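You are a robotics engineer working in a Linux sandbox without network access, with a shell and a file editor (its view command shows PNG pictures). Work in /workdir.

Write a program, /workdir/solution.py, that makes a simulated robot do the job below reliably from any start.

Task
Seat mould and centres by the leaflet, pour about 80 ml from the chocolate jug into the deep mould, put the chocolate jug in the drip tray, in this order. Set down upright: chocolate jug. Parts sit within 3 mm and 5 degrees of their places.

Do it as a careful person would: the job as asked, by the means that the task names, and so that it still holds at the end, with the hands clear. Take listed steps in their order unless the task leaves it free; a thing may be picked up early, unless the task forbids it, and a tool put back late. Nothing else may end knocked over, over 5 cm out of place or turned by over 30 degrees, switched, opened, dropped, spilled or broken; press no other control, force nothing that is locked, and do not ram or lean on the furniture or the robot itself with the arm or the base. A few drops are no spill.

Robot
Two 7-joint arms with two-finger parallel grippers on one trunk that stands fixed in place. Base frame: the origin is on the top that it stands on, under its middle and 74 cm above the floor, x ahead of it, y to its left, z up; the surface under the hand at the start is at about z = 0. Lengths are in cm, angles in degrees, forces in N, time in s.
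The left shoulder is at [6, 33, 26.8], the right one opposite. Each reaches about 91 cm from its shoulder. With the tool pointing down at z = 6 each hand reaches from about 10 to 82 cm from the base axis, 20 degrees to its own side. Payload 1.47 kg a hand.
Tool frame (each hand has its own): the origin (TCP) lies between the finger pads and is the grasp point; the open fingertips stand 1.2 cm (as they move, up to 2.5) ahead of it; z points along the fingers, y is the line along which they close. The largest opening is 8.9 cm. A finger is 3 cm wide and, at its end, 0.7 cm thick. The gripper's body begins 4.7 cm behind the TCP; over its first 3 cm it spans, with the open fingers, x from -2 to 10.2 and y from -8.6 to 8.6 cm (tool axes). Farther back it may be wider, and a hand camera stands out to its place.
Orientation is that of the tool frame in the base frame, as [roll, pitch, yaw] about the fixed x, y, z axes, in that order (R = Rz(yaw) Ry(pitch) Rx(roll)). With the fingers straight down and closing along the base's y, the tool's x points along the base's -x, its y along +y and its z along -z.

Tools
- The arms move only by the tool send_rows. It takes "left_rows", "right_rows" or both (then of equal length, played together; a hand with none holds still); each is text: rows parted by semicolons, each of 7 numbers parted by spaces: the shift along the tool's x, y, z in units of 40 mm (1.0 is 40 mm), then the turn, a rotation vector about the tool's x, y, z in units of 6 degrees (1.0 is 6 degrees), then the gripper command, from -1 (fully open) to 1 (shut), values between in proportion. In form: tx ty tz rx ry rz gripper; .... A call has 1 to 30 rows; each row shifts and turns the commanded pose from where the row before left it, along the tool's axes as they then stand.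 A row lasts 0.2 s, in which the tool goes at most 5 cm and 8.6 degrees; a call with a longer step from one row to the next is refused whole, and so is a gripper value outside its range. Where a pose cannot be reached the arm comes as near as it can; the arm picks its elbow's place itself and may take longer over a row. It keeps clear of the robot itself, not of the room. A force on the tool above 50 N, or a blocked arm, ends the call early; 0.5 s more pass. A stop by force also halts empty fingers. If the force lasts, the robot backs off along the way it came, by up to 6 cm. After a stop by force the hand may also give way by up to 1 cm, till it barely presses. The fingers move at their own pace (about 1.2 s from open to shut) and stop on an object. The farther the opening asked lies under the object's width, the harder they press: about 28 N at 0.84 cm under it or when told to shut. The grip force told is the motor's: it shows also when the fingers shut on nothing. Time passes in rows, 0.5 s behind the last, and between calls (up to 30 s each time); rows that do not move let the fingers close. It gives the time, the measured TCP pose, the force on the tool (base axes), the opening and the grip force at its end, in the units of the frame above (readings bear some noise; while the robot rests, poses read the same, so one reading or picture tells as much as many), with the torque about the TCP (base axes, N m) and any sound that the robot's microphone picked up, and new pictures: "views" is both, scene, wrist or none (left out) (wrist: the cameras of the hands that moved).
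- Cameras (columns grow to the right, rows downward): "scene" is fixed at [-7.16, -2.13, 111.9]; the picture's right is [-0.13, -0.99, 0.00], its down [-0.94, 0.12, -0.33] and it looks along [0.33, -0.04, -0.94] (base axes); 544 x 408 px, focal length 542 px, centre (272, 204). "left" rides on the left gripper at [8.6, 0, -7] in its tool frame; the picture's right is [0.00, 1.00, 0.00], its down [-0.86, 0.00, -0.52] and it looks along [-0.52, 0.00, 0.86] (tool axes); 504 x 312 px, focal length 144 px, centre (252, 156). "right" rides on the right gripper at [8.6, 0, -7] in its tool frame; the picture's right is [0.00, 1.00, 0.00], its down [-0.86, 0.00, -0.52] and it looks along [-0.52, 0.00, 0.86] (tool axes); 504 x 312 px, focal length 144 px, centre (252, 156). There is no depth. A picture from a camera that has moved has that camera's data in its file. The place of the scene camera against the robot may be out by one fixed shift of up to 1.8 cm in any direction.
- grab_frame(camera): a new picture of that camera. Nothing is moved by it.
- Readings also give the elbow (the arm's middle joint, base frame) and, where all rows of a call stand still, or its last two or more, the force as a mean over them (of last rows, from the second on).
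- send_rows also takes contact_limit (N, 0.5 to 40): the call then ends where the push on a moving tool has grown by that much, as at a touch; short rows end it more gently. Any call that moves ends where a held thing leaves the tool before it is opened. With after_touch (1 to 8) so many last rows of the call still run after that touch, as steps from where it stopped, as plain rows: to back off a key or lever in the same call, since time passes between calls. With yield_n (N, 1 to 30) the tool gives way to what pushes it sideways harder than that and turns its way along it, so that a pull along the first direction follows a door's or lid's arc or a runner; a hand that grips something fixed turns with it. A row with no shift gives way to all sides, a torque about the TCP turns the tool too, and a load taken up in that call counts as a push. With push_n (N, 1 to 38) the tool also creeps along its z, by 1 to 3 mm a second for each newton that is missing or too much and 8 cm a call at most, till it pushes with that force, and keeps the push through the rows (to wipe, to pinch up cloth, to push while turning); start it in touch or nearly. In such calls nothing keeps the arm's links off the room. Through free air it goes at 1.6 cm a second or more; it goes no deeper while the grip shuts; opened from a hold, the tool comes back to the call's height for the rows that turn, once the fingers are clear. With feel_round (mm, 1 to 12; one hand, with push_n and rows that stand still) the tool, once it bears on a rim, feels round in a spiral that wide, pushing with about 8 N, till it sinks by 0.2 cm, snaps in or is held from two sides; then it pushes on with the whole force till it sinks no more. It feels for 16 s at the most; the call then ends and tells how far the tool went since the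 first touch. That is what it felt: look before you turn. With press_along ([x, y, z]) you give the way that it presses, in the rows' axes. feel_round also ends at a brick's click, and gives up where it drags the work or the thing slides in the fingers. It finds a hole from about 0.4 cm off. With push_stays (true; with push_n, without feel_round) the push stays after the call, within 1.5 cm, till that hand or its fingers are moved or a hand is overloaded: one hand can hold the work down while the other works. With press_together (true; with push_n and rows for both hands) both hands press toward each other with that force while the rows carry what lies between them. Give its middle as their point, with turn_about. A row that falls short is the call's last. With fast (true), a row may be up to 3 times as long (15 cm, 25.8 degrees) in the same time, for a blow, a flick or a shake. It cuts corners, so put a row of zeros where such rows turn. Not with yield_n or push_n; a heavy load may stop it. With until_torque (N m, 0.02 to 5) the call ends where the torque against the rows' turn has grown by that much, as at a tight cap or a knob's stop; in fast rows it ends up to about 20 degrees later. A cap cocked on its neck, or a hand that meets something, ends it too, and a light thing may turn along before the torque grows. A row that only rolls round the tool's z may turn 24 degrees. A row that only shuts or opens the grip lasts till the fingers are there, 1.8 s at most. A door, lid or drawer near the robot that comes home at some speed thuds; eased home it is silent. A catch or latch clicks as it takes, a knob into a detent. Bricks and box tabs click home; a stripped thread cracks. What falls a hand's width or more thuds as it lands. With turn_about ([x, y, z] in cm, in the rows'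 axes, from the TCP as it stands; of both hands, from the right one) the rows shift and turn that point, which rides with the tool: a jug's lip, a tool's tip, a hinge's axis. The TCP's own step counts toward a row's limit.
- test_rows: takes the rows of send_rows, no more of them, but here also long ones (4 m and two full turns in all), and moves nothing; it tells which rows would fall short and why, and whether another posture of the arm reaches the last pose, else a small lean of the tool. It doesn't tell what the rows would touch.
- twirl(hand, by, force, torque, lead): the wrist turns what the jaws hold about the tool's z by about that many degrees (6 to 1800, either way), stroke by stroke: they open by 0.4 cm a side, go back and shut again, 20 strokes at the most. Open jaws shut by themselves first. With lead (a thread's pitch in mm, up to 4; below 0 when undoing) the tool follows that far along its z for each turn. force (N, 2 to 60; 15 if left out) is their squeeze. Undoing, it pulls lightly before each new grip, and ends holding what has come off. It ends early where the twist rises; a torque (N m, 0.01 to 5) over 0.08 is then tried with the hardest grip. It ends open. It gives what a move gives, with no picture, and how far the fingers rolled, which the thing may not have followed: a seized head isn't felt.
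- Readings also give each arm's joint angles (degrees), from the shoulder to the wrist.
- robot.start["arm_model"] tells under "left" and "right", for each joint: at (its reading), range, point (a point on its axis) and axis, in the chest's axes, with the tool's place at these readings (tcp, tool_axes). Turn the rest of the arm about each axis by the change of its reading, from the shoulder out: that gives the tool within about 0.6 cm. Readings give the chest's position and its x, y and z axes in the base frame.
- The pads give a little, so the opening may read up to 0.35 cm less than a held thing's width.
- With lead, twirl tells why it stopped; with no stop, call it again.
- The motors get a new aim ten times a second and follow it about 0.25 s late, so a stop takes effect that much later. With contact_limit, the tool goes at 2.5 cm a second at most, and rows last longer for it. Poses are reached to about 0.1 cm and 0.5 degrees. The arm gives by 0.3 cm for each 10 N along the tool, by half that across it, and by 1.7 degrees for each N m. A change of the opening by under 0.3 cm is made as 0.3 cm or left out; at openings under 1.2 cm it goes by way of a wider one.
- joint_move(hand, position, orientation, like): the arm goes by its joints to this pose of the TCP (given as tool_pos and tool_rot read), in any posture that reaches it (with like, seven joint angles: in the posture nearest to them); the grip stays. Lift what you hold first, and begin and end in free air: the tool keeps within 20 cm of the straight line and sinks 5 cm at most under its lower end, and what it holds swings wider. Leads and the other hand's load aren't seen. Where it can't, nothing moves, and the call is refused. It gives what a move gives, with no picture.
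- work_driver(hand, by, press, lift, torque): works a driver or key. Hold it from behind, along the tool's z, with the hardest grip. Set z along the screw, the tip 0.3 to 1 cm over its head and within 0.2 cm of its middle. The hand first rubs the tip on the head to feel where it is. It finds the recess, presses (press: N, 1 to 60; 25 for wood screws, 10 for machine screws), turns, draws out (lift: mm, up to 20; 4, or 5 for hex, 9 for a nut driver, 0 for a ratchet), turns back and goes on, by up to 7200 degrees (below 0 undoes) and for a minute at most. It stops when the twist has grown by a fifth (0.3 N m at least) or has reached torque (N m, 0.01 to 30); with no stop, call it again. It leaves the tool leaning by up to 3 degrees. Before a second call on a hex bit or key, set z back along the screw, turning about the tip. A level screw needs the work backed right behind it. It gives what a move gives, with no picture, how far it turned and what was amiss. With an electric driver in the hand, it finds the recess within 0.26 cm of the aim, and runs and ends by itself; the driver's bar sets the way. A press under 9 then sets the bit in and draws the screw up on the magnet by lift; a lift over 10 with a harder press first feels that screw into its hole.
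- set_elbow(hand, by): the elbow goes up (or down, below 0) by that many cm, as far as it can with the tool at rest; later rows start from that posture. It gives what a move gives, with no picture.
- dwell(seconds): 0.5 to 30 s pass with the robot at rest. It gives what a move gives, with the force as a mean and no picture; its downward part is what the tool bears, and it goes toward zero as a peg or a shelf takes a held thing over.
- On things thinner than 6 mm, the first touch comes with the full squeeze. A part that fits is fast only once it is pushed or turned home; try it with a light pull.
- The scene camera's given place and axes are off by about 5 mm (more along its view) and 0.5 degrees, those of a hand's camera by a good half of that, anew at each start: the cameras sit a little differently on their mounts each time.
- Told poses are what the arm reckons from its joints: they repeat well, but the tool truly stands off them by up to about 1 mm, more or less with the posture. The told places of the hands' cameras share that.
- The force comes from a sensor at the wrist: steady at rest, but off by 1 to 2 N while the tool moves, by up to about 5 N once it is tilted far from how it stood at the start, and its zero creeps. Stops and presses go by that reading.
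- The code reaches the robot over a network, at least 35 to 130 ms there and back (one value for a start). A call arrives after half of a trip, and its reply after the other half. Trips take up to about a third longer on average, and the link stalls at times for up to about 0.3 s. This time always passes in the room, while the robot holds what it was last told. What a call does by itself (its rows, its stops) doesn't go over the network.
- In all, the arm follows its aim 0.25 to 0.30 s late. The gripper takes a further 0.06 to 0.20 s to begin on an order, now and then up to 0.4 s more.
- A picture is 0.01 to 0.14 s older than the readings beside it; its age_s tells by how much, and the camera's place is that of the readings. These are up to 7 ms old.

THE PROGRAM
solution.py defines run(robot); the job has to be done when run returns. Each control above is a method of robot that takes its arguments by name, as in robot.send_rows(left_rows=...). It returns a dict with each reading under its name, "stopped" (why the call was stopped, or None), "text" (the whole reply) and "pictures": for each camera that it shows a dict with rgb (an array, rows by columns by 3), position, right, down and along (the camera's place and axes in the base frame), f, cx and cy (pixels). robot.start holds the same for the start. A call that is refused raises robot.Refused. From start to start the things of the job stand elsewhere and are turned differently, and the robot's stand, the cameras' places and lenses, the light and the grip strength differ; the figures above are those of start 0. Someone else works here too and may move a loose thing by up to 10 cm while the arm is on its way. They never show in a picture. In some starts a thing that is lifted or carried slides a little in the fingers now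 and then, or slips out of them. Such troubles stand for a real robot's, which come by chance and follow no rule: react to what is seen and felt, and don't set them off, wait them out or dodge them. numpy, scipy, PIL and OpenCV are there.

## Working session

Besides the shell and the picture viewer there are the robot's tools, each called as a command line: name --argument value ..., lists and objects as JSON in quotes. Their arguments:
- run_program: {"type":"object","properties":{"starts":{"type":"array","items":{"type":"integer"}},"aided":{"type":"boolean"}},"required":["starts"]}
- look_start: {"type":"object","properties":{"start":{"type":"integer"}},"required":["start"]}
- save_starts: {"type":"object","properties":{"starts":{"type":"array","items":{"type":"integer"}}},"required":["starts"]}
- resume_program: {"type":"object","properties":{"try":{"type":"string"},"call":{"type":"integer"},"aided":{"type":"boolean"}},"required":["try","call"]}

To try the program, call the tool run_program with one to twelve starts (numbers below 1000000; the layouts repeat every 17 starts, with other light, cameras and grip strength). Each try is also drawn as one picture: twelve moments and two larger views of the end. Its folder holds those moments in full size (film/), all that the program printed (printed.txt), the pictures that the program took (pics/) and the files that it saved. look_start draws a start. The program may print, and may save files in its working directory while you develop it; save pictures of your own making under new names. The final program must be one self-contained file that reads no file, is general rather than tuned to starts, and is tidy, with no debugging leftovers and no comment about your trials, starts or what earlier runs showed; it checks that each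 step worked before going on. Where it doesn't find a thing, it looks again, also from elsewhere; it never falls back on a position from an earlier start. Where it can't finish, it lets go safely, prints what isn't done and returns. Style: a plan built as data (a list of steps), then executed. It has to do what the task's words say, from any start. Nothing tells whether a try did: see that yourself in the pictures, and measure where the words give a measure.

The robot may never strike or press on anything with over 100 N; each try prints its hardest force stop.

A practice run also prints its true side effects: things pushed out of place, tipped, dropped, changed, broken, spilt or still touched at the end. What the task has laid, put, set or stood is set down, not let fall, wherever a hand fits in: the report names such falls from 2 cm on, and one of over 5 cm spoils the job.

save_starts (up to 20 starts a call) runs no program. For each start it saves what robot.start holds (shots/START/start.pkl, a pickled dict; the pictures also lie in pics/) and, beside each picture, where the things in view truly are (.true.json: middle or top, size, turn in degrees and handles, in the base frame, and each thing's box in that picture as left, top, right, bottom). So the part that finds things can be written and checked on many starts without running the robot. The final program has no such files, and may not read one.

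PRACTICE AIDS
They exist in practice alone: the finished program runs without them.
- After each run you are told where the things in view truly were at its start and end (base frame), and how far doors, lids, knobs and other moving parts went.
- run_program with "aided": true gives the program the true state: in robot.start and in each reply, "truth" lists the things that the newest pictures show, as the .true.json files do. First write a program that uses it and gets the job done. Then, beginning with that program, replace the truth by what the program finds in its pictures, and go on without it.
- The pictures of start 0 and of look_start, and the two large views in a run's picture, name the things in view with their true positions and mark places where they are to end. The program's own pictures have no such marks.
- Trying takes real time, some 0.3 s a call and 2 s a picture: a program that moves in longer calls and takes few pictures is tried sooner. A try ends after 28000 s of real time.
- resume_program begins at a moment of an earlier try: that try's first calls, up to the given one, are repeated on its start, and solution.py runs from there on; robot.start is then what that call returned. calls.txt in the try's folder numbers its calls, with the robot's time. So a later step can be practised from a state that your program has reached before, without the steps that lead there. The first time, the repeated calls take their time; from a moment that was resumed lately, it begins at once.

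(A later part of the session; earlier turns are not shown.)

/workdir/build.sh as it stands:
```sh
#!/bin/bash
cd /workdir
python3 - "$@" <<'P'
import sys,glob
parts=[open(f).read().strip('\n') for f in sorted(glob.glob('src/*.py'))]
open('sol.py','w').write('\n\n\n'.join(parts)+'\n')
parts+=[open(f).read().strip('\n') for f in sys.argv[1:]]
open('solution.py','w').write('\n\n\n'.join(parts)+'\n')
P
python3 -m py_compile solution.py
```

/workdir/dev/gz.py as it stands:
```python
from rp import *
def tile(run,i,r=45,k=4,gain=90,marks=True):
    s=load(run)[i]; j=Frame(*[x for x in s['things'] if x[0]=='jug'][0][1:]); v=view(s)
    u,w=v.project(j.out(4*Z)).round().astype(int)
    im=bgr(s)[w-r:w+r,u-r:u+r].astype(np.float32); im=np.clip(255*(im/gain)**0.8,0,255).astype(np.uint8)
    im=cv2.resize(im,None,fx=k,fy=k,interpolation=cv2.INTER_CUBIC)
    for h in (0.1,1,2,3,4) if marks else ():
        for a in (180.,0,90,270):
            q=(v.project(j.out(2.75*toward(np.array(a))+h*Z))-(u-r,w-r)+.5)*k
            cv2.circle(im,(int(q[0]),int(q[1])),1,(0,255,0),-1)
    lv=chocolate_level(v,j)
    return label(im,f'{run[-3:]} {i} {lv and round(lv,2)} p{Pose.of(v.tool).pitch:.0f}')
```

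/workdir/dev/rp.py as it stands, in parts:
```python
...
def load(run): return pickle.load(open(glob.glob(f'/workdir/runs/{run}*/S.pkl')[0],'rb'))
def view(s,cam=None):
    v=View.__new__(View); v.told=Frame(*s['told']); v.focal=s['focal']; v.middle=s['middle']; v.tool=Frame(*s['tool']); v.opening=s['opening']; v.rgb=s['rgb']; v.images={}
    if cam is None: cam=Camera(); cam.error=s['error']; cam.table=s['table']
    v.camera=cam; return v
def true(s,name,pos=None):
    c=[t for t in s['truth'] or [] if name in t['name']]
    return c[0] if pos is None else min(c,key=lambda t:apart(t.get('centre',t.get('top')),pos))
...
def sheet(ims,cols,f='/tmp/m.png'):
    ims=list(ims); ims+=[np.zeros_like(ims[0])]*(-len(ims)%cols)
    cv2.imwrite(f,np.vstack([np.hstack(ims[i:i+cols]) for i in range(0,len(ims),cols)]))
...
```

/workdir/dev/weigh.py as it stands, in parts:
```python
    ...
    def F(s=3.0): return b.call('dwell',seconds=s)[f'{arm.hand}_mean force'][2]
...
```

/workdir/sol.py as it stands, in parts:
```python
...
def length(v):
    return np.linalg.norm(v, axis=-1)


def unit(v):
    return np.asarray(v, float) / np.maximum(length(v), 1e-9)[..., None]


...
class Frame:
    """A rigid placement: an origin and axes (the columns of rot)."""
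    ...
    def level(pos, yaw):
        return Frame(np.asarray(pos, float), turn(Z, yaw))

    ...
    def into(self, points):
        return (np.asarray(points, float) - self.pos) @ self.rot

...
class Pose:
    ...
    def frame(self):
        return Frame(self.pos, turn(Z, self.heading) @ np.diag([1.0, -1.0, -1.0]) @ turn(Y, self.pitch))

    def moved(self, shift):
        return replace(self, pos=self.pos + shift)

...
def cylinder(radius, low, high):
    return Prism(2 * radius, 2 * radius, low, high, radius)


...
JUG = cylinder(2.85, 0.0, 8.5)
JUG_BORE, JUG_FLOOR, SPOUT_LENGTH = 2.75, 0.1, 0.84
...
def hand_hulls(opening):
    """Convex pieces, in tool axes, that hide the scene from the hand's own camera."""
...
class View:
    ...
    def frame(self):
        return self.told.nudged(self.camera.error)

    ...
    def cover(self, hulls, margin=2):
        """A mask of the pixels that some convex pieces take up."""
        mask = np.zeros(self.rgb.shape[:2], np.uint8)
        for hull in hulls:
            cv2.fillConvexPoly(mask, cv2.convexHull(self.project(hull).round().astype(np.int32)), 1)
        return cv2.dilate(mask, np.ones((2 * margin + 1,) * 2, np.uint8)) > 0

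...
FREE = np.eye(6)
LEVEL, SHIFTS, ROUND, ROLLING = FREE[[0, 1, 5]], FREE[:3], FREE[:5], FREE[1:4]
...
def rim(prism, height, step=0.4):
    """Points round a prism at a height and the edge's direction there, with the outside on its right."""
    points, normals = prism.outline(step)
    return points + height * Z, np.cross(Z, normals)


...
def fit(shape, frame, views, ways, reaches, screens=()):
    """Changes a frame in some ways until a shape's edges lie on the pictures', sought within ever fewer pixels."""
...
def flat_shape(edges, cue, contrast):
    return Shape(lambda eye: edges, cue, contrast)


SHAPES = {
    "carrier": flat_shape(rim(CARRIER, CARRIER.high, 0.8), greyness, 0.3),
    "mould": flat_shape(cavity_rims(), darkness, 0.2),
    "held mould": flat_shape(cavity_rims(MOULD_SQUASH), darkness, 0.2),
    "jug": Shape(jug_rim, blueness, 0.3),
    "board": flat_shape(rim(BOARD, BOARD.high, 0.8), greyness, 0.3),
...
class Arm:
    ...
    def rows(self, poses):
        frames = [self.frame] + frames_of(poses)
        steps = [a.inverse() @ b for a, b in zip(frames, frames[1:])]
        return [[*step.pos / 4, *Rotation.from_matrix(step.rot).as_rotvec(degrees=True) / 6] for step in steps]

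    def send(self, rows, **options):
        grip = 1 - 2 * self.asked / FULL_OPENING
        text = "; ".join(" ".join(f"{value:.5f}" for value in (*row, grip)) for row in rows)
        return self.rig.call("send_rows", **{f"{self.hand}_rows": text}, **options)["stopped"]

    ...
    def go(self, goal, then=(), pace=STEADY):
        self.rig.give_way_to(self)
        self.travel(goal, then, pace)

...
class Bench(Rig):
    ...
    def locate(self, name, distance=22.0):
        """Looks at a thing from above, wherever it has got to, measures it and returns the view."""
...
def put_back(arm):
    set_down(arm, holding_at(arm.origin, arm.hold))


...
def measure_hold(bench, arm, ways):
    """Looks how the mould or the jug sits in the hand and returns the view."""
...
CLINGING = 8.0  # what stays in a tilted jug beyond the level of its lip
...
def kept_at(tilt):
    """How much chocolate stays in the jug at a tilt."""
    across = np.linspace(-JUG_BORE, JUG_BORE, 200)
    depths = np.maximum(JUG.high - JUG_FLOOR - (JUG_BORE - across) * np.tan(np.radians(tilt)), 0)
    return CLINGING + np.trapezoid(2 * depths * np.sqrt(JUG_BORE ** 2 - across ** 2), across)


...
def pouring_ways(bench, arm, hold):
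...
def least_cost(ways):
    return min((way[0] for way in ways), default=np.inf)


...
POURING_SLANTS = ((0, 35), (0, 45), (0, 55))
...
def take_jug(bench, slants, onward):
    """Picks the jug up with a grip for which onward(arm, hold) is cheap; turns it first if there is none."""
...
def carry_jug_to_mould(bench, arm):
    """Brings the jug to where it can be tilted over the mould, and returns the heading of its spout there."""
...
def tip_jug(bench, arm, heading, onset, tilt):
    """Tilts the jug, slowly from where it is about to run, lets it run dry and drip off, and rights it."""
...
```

resume_program --try "029_start212" --call 382 --aided true

```text
start 212: the program ran to its end; ended at 1242 s after 250 calls; force stops 0; side effects: none; picture: runs/033_start212/film.png
truly, at the start (base frame, cm): steel carrier middle [50.8, -1.1, 0.7], turned -110.0 degrees; deep mould middle [79.9, 11.4, 3.0], turned -5.0 degrees; marshmallow centre middle [8.8, -3.0, 1.3], turned -146.0 degrees; biscuit centre middle [7.2, 13.6, 1.0], turned 143.0 degrees; marzipan centre middle [13.0, 17.8, 1.0], turned 89.0 degrees; biscuit centre middle [17.1, 4.4, 1.8], turned -28.0 degrees; marzipan centre middle [24.2, 25.0, 1.0], turned 109.0 degrees; marshmallow centre middle [17.5, -12.7, 1.0], turned 77.0 degrees; marshmallow centre middle [23.6, -0.2, 1.8], turned 0.0 degrees; marzipan centre middle [21.4, 17.2, 1.0], turned -101.0 degrees; biscuit centre middle [21.0, 4.7, 1.8], turned -86.0 degrees; marzipan centre middle [28.9, 7.8, 1.8], turned 46.0 degrees; biscuit centre middle [33.8, 9.9, 1.0], turned 33.0 degrees; marshmallow centre middle [29.1, -10.7, 1.0], turned 99.0 degrees; chocolate jug middle [70.6, -6.1, 4.3], turned 108.0 degrees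; drip tray top [90.9, -11.1, 0.4], turned 29.0 degrees
truly, at the end (base frame, cm): steel carrier middle [50.8, -1.1, 0.7], turned -110.0 degrees; deep mould middle [50.8, -1.1, 1.5], turned -110.0 degrees; marshmallow centre middle [51.7, -8.7, 1.9], turned -167.0 degrees; biscuit centre middle [56.6, 4.1, 1.9], turned -167.0 degrees; marzipan centre middle [54.9, -0.2, 1.9], turned 31.0 degrees; biscuit centre middle [53.3, -4.4, 1.9], turned -73.0 degrees; marzipan centre middle [53.3, 5.3, 1.9], turned 79.0 degrees; marshmallow centre middle [51.5, 1.1, 1.9], turned 122.0 degrees; marshmallow centre middle [49.9, -3.2, 1.9], turned 30.0 degrees; marzipan centre middle [48.5, -7.4, 1.9], turned -147.0 degrees; biscuit centre middle [48.3, 2.4, 1.9], turned -116.0 degrees; marzipan centre middle [46.7, -1.9, 1.9], turned 16.0 degrees; biscuit centre middle [45.1, -6.3, 1.9], turned 18.0 degrees; marshmallow centre middle [49.7, 6.7, 1.9], turned 130.0 degrees; chocolate jug middle [70.7, -7.0, 4.3], turned 108.0 degrees; drip tray top [90.9, -11.1, 0.4], turned 29.0 degrees
full t 694.2 [-1.97, -1.87, -1.8, -2.13, -1.57] -1.868
   hold [-3.7  -0.05  5.32]
[-1.56, -1.53, -1.52, -1.52]
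full t 764.1 [-1.54, -1.89, -1.8, -1.93, -1.78] -1.788
   hold [-3.73 -0.06  5.31]
  at 40 [-2.0, -2.01, -2.03, -2.05, -2.07, -2.05, -2.06, -2.06]
40 wedge 144.7 t 824.1 [-1.71, -1.71, -1.65, -2.03, -1.81] -1.782
   hold [-3.69 -0.06  5.31]
  at 72 [-1.88, -1.78, -1.72, -1.67, -1.64, -1.62, -1.63, -1.64]
72 wedge 41.9 t 889.0 [-1.23, -1.23, -1.06, -1.46, -1.24] -1.244
   hold [-4.23 -0.    5.46]
  at 80 [-1.3, -1.27, -1.22, -1.2, -1.2, -1.2, -1.21, -1.21]
80 wedge 17.8 t 953.1 [-0.94, -0.93, -1.01, -1.41, -1.13] -1.084
   hold [-4.25 -0.06  5.45]
  at 83 [-1.44, -1.42, -1.4, -1.38, -1.36, -1.36, -1.36, -1.36]
83 wedge 10.5 t 1018.0 [-1.09, -1.12, -0.91, -1.16, -0.84] -1.024
   hold [-4.21 -0.01  5.43]
  at 86 [-1.45, -1.42, -1.4, -1.37, -1.37, -1.37, -1.38, -1.38]
86 wedge 4.6 t 1082.6 [-0.79, -0.79, -0.99, -1.1, -0.97] -0.928
   hold [-4.22 -0.03  5.48]
  at 89.9 [-1.33, -1.27, -1.24, -1.24, -1.22, -1.25, -1.25, -1.25]
89.9 wedge 0.0 t 1147.9 [-1.08, -1.08, -1.13, -0.6, -0.97] -0.972
   hold [-4.21 -0.02  5.45]
  at 89.9 [-1.13, -1.14, -1.14, -1.14, -1.11, -1.1, -1.11, -1.1]
89.9 wedge 0.0 t 1213.0 [-1.09, -1.11, -0.99, -1.2, -1.2] -1.118
   hold [-4.24 -0.03  5.4 ]
tare 0.09 0.11 [ 71.   20.5 -22.9 118.8 -42.8  39.1 105.9]
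```

```bash
cd /workdir && ./py - <<'E'
from gz import *
S=load('033_start212'); I=[i for i,s in enumerate(S) if 'gauge' in s['tag']]
print(I)
sheet([tile('033_start212',i,40,5,gain=110) for i in I[1:]],4)
E
```

```text
[5, 6, 7, 8, 9, 10, 11, 12, 13]
```

View /tmp/m.png

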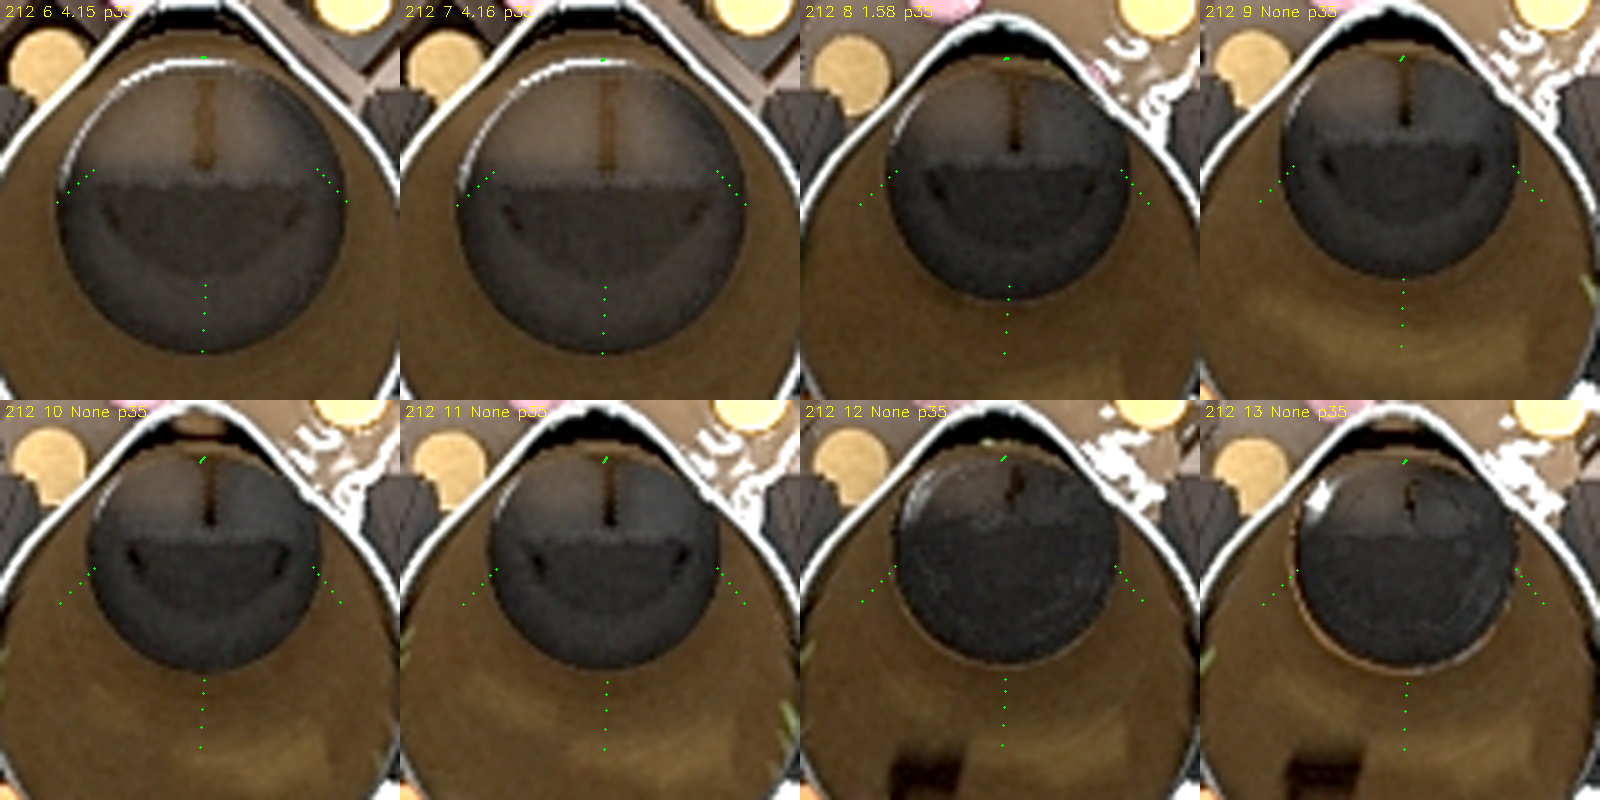

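```bash
cd /workdir && cat > dev/lev.py <<'E'
from rp import *
def freeview(s):
    v=view(s); v.unhidden=~v.cover([v.tool.out(hand_hulls(v.opening)[-1])]); return v
def discs(v,jug,cue=lack_of_brown,c=0.045):
    eye, (points, directions) = jug.into(v.frame.pos), rim(cylinder(JUG_BORE, 0, 0), 0, 0.15)
    out=[]
    for height in np.arange(0.0, JUG.high - 2, 0.75):
        mouth = points + (JUG.high - height) / (eye[2] - height) * (eye - height * Z - points)
        shown = length(mouth[:, :2]) < JUG_BORE - 0.2
        shape = flat_shape((points[shown], directions[shown]), cue, c)
        found = fit(shape, jug @ Frame.level(height * Z, 0), [v], SHIFTS, (5, 3, 2, 2))
        out.append((found.support,found.count,jug.into(found.frame.pos)))
    return max(out,key=lambda o:o[0])
def jugof(s): return Frame(*[x for x in s['things'] if x[0]=='jug'][0][1:])
def rimfit(v,j,ways=SHIFTS): return fit(SHAPES['jug'],j,[v],ways,(8,5,3,2,2))
if __name__=='__main__':
  for run in sys.argv[1:]:
    for i,s in enumerate(load(run)):
        if 'gauge' in s['tag'] and (s['tag'].startswith('measure')):
            v=freeview(s); F=rimfit(v,jugof(s)); G=rimfit(v,F.frame,FREE); d=discs(v,F.frame); t=true(s,'jug')
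            print(run[-3:],i,f's{F.support:.2f}/{F.count} z{F.frame.pos[2]:.2f} tilt{F.frame.tilt:.1f} free s{G.support:.2f} tilt{G.frame.tilt:.1f} true z{t["centre"][2]-4.25:.2f} t{t["tilt"]} | disc s{d[0]:.2f}/{d[1]}',d[2])
E
./py dev/lev.py 033_start212 032_start212 029_start207 029_start208 029_start209 029_start210 029_start211 029_start212 029_start213 029_start214
```

```text
212 5 s0.93/127 z4.39 tilt0.4 free s0.93 tilt2.2 true z4.35 t1 | disc s1.00/85 [-0.   -0.    4.15]
212 6 s0.93/126 z4.34 tilt0.5 free s0.93 tilt2.5 true z4.35 t1 | disc s1.00/86 [-0.    0.01  4.13]
212 7 s0.93/127 z4.18 tilt0.3 free s0.94 tilt2.3 true z4.15 t0 | disc s1.00/86 [-0.01  0.01  4.14]
212 8 s0.80/123 z3.72 tilt0.3 free s0.79 tilt2.4 true z3.65 t5 | disc s0.92/78 [0.47 0.02 2.05]
212 9 s0.80/122 z4.24 tilt0.3 free s0.78 tilt1.9 true z4.15 t5 | disc s0.95/78 [0.49 0.02 1.63]
212 10 s0.80/122 z4.15 tilt0.3 free s0.81 tilt2.8 true z4.05 t5 | disc s0.93/78 [0.53 0.02 1.35]
212 11 s0.77/126 z4.15 tilt0.3 free s0.78 tilt2.3 true z4.05 t5 | disc s0.94/78 [0.56 0.02 1.3 ]
212 12 s0.80/123 z4.22 tilt0.3 free s0.80 tilt2.4 true z4.15 t5 | disc s0.93/78 [ 0.56 -0.01  0.72]
212 13 s0.79/122 z4.26 tilt0.2 free s0.80 tilt2.2 true z4.15 t5 | disc s0.95/78 [0.49 0.   0.36]
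212 5 s0.89/126 z4.24 tilt0.1 free s0.90 tilt1.0 true z4.25 t0 | disc s0.62/85 [-0.09 -0.01  4.2 ]
212 7 s0.91/124 z4.18 tilt0.2 free s0.91 tilt0.5 true z4.15 t0 | disc s0.74/85 [-0.16 -0.03  2.12]
212 9 s0.91/124 z4.19 tilt0.2 free s0.92 tilt0.8 true z4.15 t0 | disc s0.82/85 [-0.1  -0.    2.18]
212 11 s0.92/124 z4.25 tilt0.1 free s0.91 tilt0.6 true z4.15 t0 | disc s0.78/85 [-0.05 -0.07  0.92]
212 13 s0.91/124 z4.24 tilt0.0 free s0.92 tilt0.4 true z4.15 t0 | disc s0.78/85 [-0.1  -0.02  1.32]
212 15 s0.74/123 z3.97 tilt0.2 free s0.74 tilt1.8 true z3.85 t3 | disc s0.72/81 [ 0.28 -0.05  0.83]
207 131 s0.89/140 z4.17 tilt0.4 free s0.90 tilt2.6 true z4.15 t0 | disc s0.98/73 [ 0.03 -0.02  4.14]
207 135 s0.85/138 z4.16 tilt0.4 free s0.86 tilt1.7 true z4.05 t3 | disc s0.91/73 [ 0.45 -0.01  1.71]
208 96 s0.86/131 z4.24 tilt0.2 free s0.88 tilt2.2 true z4.25 t0 | disc s0.93/84 [-0.01  0.03  4.21]
208 100 s0.85/133 z4.12 tilt0.4 free s0.87 tilt1.9 true z4.15 t0 | disc s0.81/82 [ 0.24 -0.05  1.59]
208 103 s0.86/131 z4.17 tilt0.5 free s0.87 tilt1.8 true z4.15 t0 | disc s0.77/84 [ 0.18 -0.11  0.61]
209 99 s0.95/139 z4.18 tilt0.4 free s0.95 tilt2.4 true z4.15 t0 | disc s0.96/116 [0.01 0.03 4.24]
209 103 s0.93/140 z4.19 tilt0.2 free s0.94 tilt3.1 true z4.15 t0 | disc s0.86/116 [-0.02  0.06  1.3 ]
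209 106 s0.92/140 z4.21 tilt0.2 free s0.93 tilt3.2 true z4.15 t0 | disc s0.75/116 [0.03 0.05 0.61]
210 133 s0.94/155 z4.17 tilt0.4 free s0.94 tilt6.6 true z4.15 t0 | disc s0.99/116 [-0.01  0.02  4.19]
210 137 s0.94/156 z4.10 tilt0.2 free s0.94 tilt4.5 true z4.15 t0 | disc s0.70/116 [0.07 0.   1.51]
210 140 s0.93/160 z4.15 tilt0.1 free s0.94 tilt8.3 true z4.15 t0 | disc s0.59/116 [ 0.15 -0.03  1.13]
211 102 s0.89/136 z4.36 tilt0.3 free s0.89 tilt2.5 true z4.25 t0 | disc s0.97/81 [0.03 0.01 4.25]
211 106 s0.91/137 z4.25 tilt0.1 free s0.93 tilt2.8 true z4.15 t0 | disc s0.95/81 [0.13 0.   1.87]
211 109 s0.91/137 z4.22 tilt0.5 free s0.93 tilt3.3 true z4.15 t0 | disc s0.89/81 [ 0.26 -0.02  0.98]
212 106 s0.93/127 z4.10 tilt0.5 free s0.93 tilt1.5 true z4.05 t1 | disc s0.99/80 [-0.01  0.    4.16]
212 110 s0.91/127 z4.14 tilt0.3 free s0.93 tilt2.3 true z4.15 t0 | disc s0.99/84 [-0.15  0.02  0.92]
213 100 s0.89/140 z4.17 tilt0.3 free s0.90 tilt1.4 true z4.15 t0 | disc s1.00/80 [-0.05 -0.    4.02]
213 104 s0.90/142 z4.22 tilt0.1 free s0.91 tilt1.3 true z4.25 t0 | disc s1.00/81 [-0.17 -0.    0.86]
213 107 s0.84/143 z4.20 tilt0.4 free s0.86 tilt1.1 true z4.25 t0 | disc s0.84/81 [-0.26 -0.01  0.17]
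214 113 s0.91/136 z4.30 tilt0.3 free s0.92 tilt1.8 true z4.25 t0 | disc s0.88/77 [0.02 0.05 4.25]
214 117 s0.94/133 z4.21 tilt0.6 free s0.94 tilt1.7 true z4.15 t0 | disc s0.87/81 [ 0.19 -0.    1.89]
214 120 s0.93/138 z4.21 tilt0.4 free s0.93 tilt0.9 true z4.25 t0 | disc s0.68/81 [0.22 0.01 1.15]
214 123 s0.90/136 z4.26 tilt0.2 free s0.93 tilt1.7 true z4.15 t0 | disc s0.64/81 [ 0.23 -0.01  1.24]
214 126 s0.92/133 z4.20 tilt0.4 free s0.92 tilt1.5 true z4.15 t0 | disc s0.70/81 [ 0.24 -0.03  1.17]
214 129 s0.91/136 z4.22 tilt0.3 free s0.92 tilt1.0 true z4.15 t0 | disc s0.66/81 [ 0.21 -0.03  1.25]
214 137 s0.95/132 z4.28 tilt0.5 free s0.94 tilt1.1 true z4.25 t0 | disc s0.71/82 [-0.1  -0.02  0.69]
```

```bash
cd /workdir && cat > dev/weigh.py <<'E'
def _main(b):
    b.locate("tray", 20)
    arm = take_jug(b, POURING_SLANTS, lambda arm, hold: least_cost(pouring_ways(b, arm, hold)))
    heading = carry_jug_to_mould(b, arm)
    rng=np.random.default_rng(1); P=arm.pose
    def weigh(tag,n=60):
        out=[]
        for k in range(n):
            d=rng.normal(0,1,3); d[2]=abs(d[2]); d=unit(d)*1.5
            arm.send(arm.rows([P.moved(d),P.moved(d),P])+[[0]*6]*5); out.append(b.readings[f'{arm.hand}_mean force'][2])
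        print(tag,'t',b.readings['t'],'mean',round(np.mean(out),3),'sd',round(np.std(out),2),np.round(np.reshape(out,(3,-1)).mean(1),2))
    def gauge2(): measure_hold(b,arm,SHIFTS); print('   hold',arm.hold.pos)
    gauge2(); weigh('full'); gauge2()
    for onset,tilt in ((50,80),(72,85),(78,89.9)):
        tip_jug(b,arm,heading,onset,tilt); gauge2()
        weigh(f'{tilt} wedge {kept_at(tilt)-CLINGING:.1f}'); gauge2()
    put_back(arm); arm.go(P); weigh('tare')
E
./py dev/mkres.py 029_start209 pour dev/weigh.py; grep -c TRUTH runs/029_start209/log.txt; grep SETBACK runs/029_start209/log.txt
```

```text
029_start209 call 344
1
 369.5 SETBACK the biscuit centre is not where it should be between the fingers
 373.8 SETBACK the biscuit centre is not to be seen where it was
```

resume_program --try "029_start209" --call 344 --aided true

```text
start 209: the program ran to its end; ended at 1420 s after 364 calls; force stops 0; side effects: none; picture: runs/034_start209/film.png
truly, at the start (base frame, cm): steel carrier middle [48.0, -14.9, 0.7], turned -15.0 degrees; deep mould middle [71.7, 12.5, 3.0], turned -1.0 degrees; marshmallow centre middle [11.2, 12.2, 1.0], turned -32.0 degrees; biscuit centre middle [19.0, 12.5, 1.0], turned -99.0 degrees; marzipan centre middle [1.0, 9.1, 1.0], turned 63.0 degrees; biscuit centre middle [16.9, -2.0, 1.8], turned -2.0 degrees; marzipan centre middle [19.6, 3.6, 1.8], turned 24.0 degrees; marshmallow centre middle [16.7, -7.2, 1.8], turned -2.0 degrees; marshmallow centre middle [23.3, -9.6, 1.8], turned -55.0 degrees; marzipan centre middle [31.8, 9.6, 1.0], turned -4.0 degrees; biscuit centre middle [22.1, -2.1, 1.8], turned -2.0 degrees; marzipan centre middle [26.1, 4.6, 1.8], turned 164.0 degrees; biscuit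 centre middle [26.6, -4.6, 1.8], turned -106.0 degrees; marshmallow centre middle [28.1, -10.7, 1.8], turned 136.0 degrees; chocolate jug middle [67.4, -2.4, 4.3], turned -94.0 degrees; drip tray top [87.8, -7.9, 0.4], turned 17.0 degrees
truly, at the end (base frame, cm): steel carrier middle [48.0, -14.9, 0.7], turned -15.0 degrees; deep mould middle [48.1, -14.9, 1.5], turned -15.0 degrees; marshmallow centre middle [40.5, -16.7, 1.9], turned -91.0 degrees; biscuit centre middle [53.8, -20.1, 1.9], turned -142.0 degrees; marzipan centre middle [49.3, -19.0, 1.9], turned 33.0 degrees; biscuit centre middle [44.9, -17.8, 1.9], turned 14.0 degrees; marzipan centre middle [54.7, -16.7, 1.9], turned -22.0 degrees; marshmallow centre middle [50.2, -15.5, 1.9], turned 28.0 degrees; marshmallow centre middle [45.7, -14.3, 1.9], turned -40.0 degrees; marzipan centre middle [46.7, -10.7, 1.9], turned -34.0 degrees; biscuit centre middle [51.2, -12.0, 1.9], turned 13.0 degrees; marzipan centre middle [41.4, -13.2, 1.9], turned 163.0 degrees; biscuit centre middle [42.4, -9.7, 1.9], turned -90.0 degrees; marshmallow centre middle [55.7, -13.1, 1.9], turned 151.0 degrees; chocolate jug middle [67.4, -2.2, 4.3], turned -93.0 degrees; drip tray top [87.8, -7.9, 0.4], turned 17.0 degrees
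   hold [-3.76 -0.01  5.3 ]
full t 756.6 mean -1.465 sd 0.08 [-1.5  -1.44 -1.45]
   hold [-3.8  -0.01  5.26]
   hold [-3.8  -0.01  5.28]
80 wedge 17.8 t 924.9 mean -0.667 sd 0.1 [-0.63 -0.67 -0.7 ]
   hold [-3.77  0.01  5.26]
   hold [-3.77  0.01  5.3 ]
85 wedge 6.4 t 1091.7 mean -0.658 sd 0.08 [-0.64 -0.68 -0.65]
   hold [-3.78 -0.04  5.27]
   hold [-3.77 -0.01  5.28]
89.9 wedge 0.0 t 1259.1 mean -0.474 sd 0.14 [-0.6  -0.46 -0.35]
   hold [-3.79 -0.02  5.29]
tare t 1419.7 mean 0.664 sd 0.11 [0.64 0.76 0.59]
```

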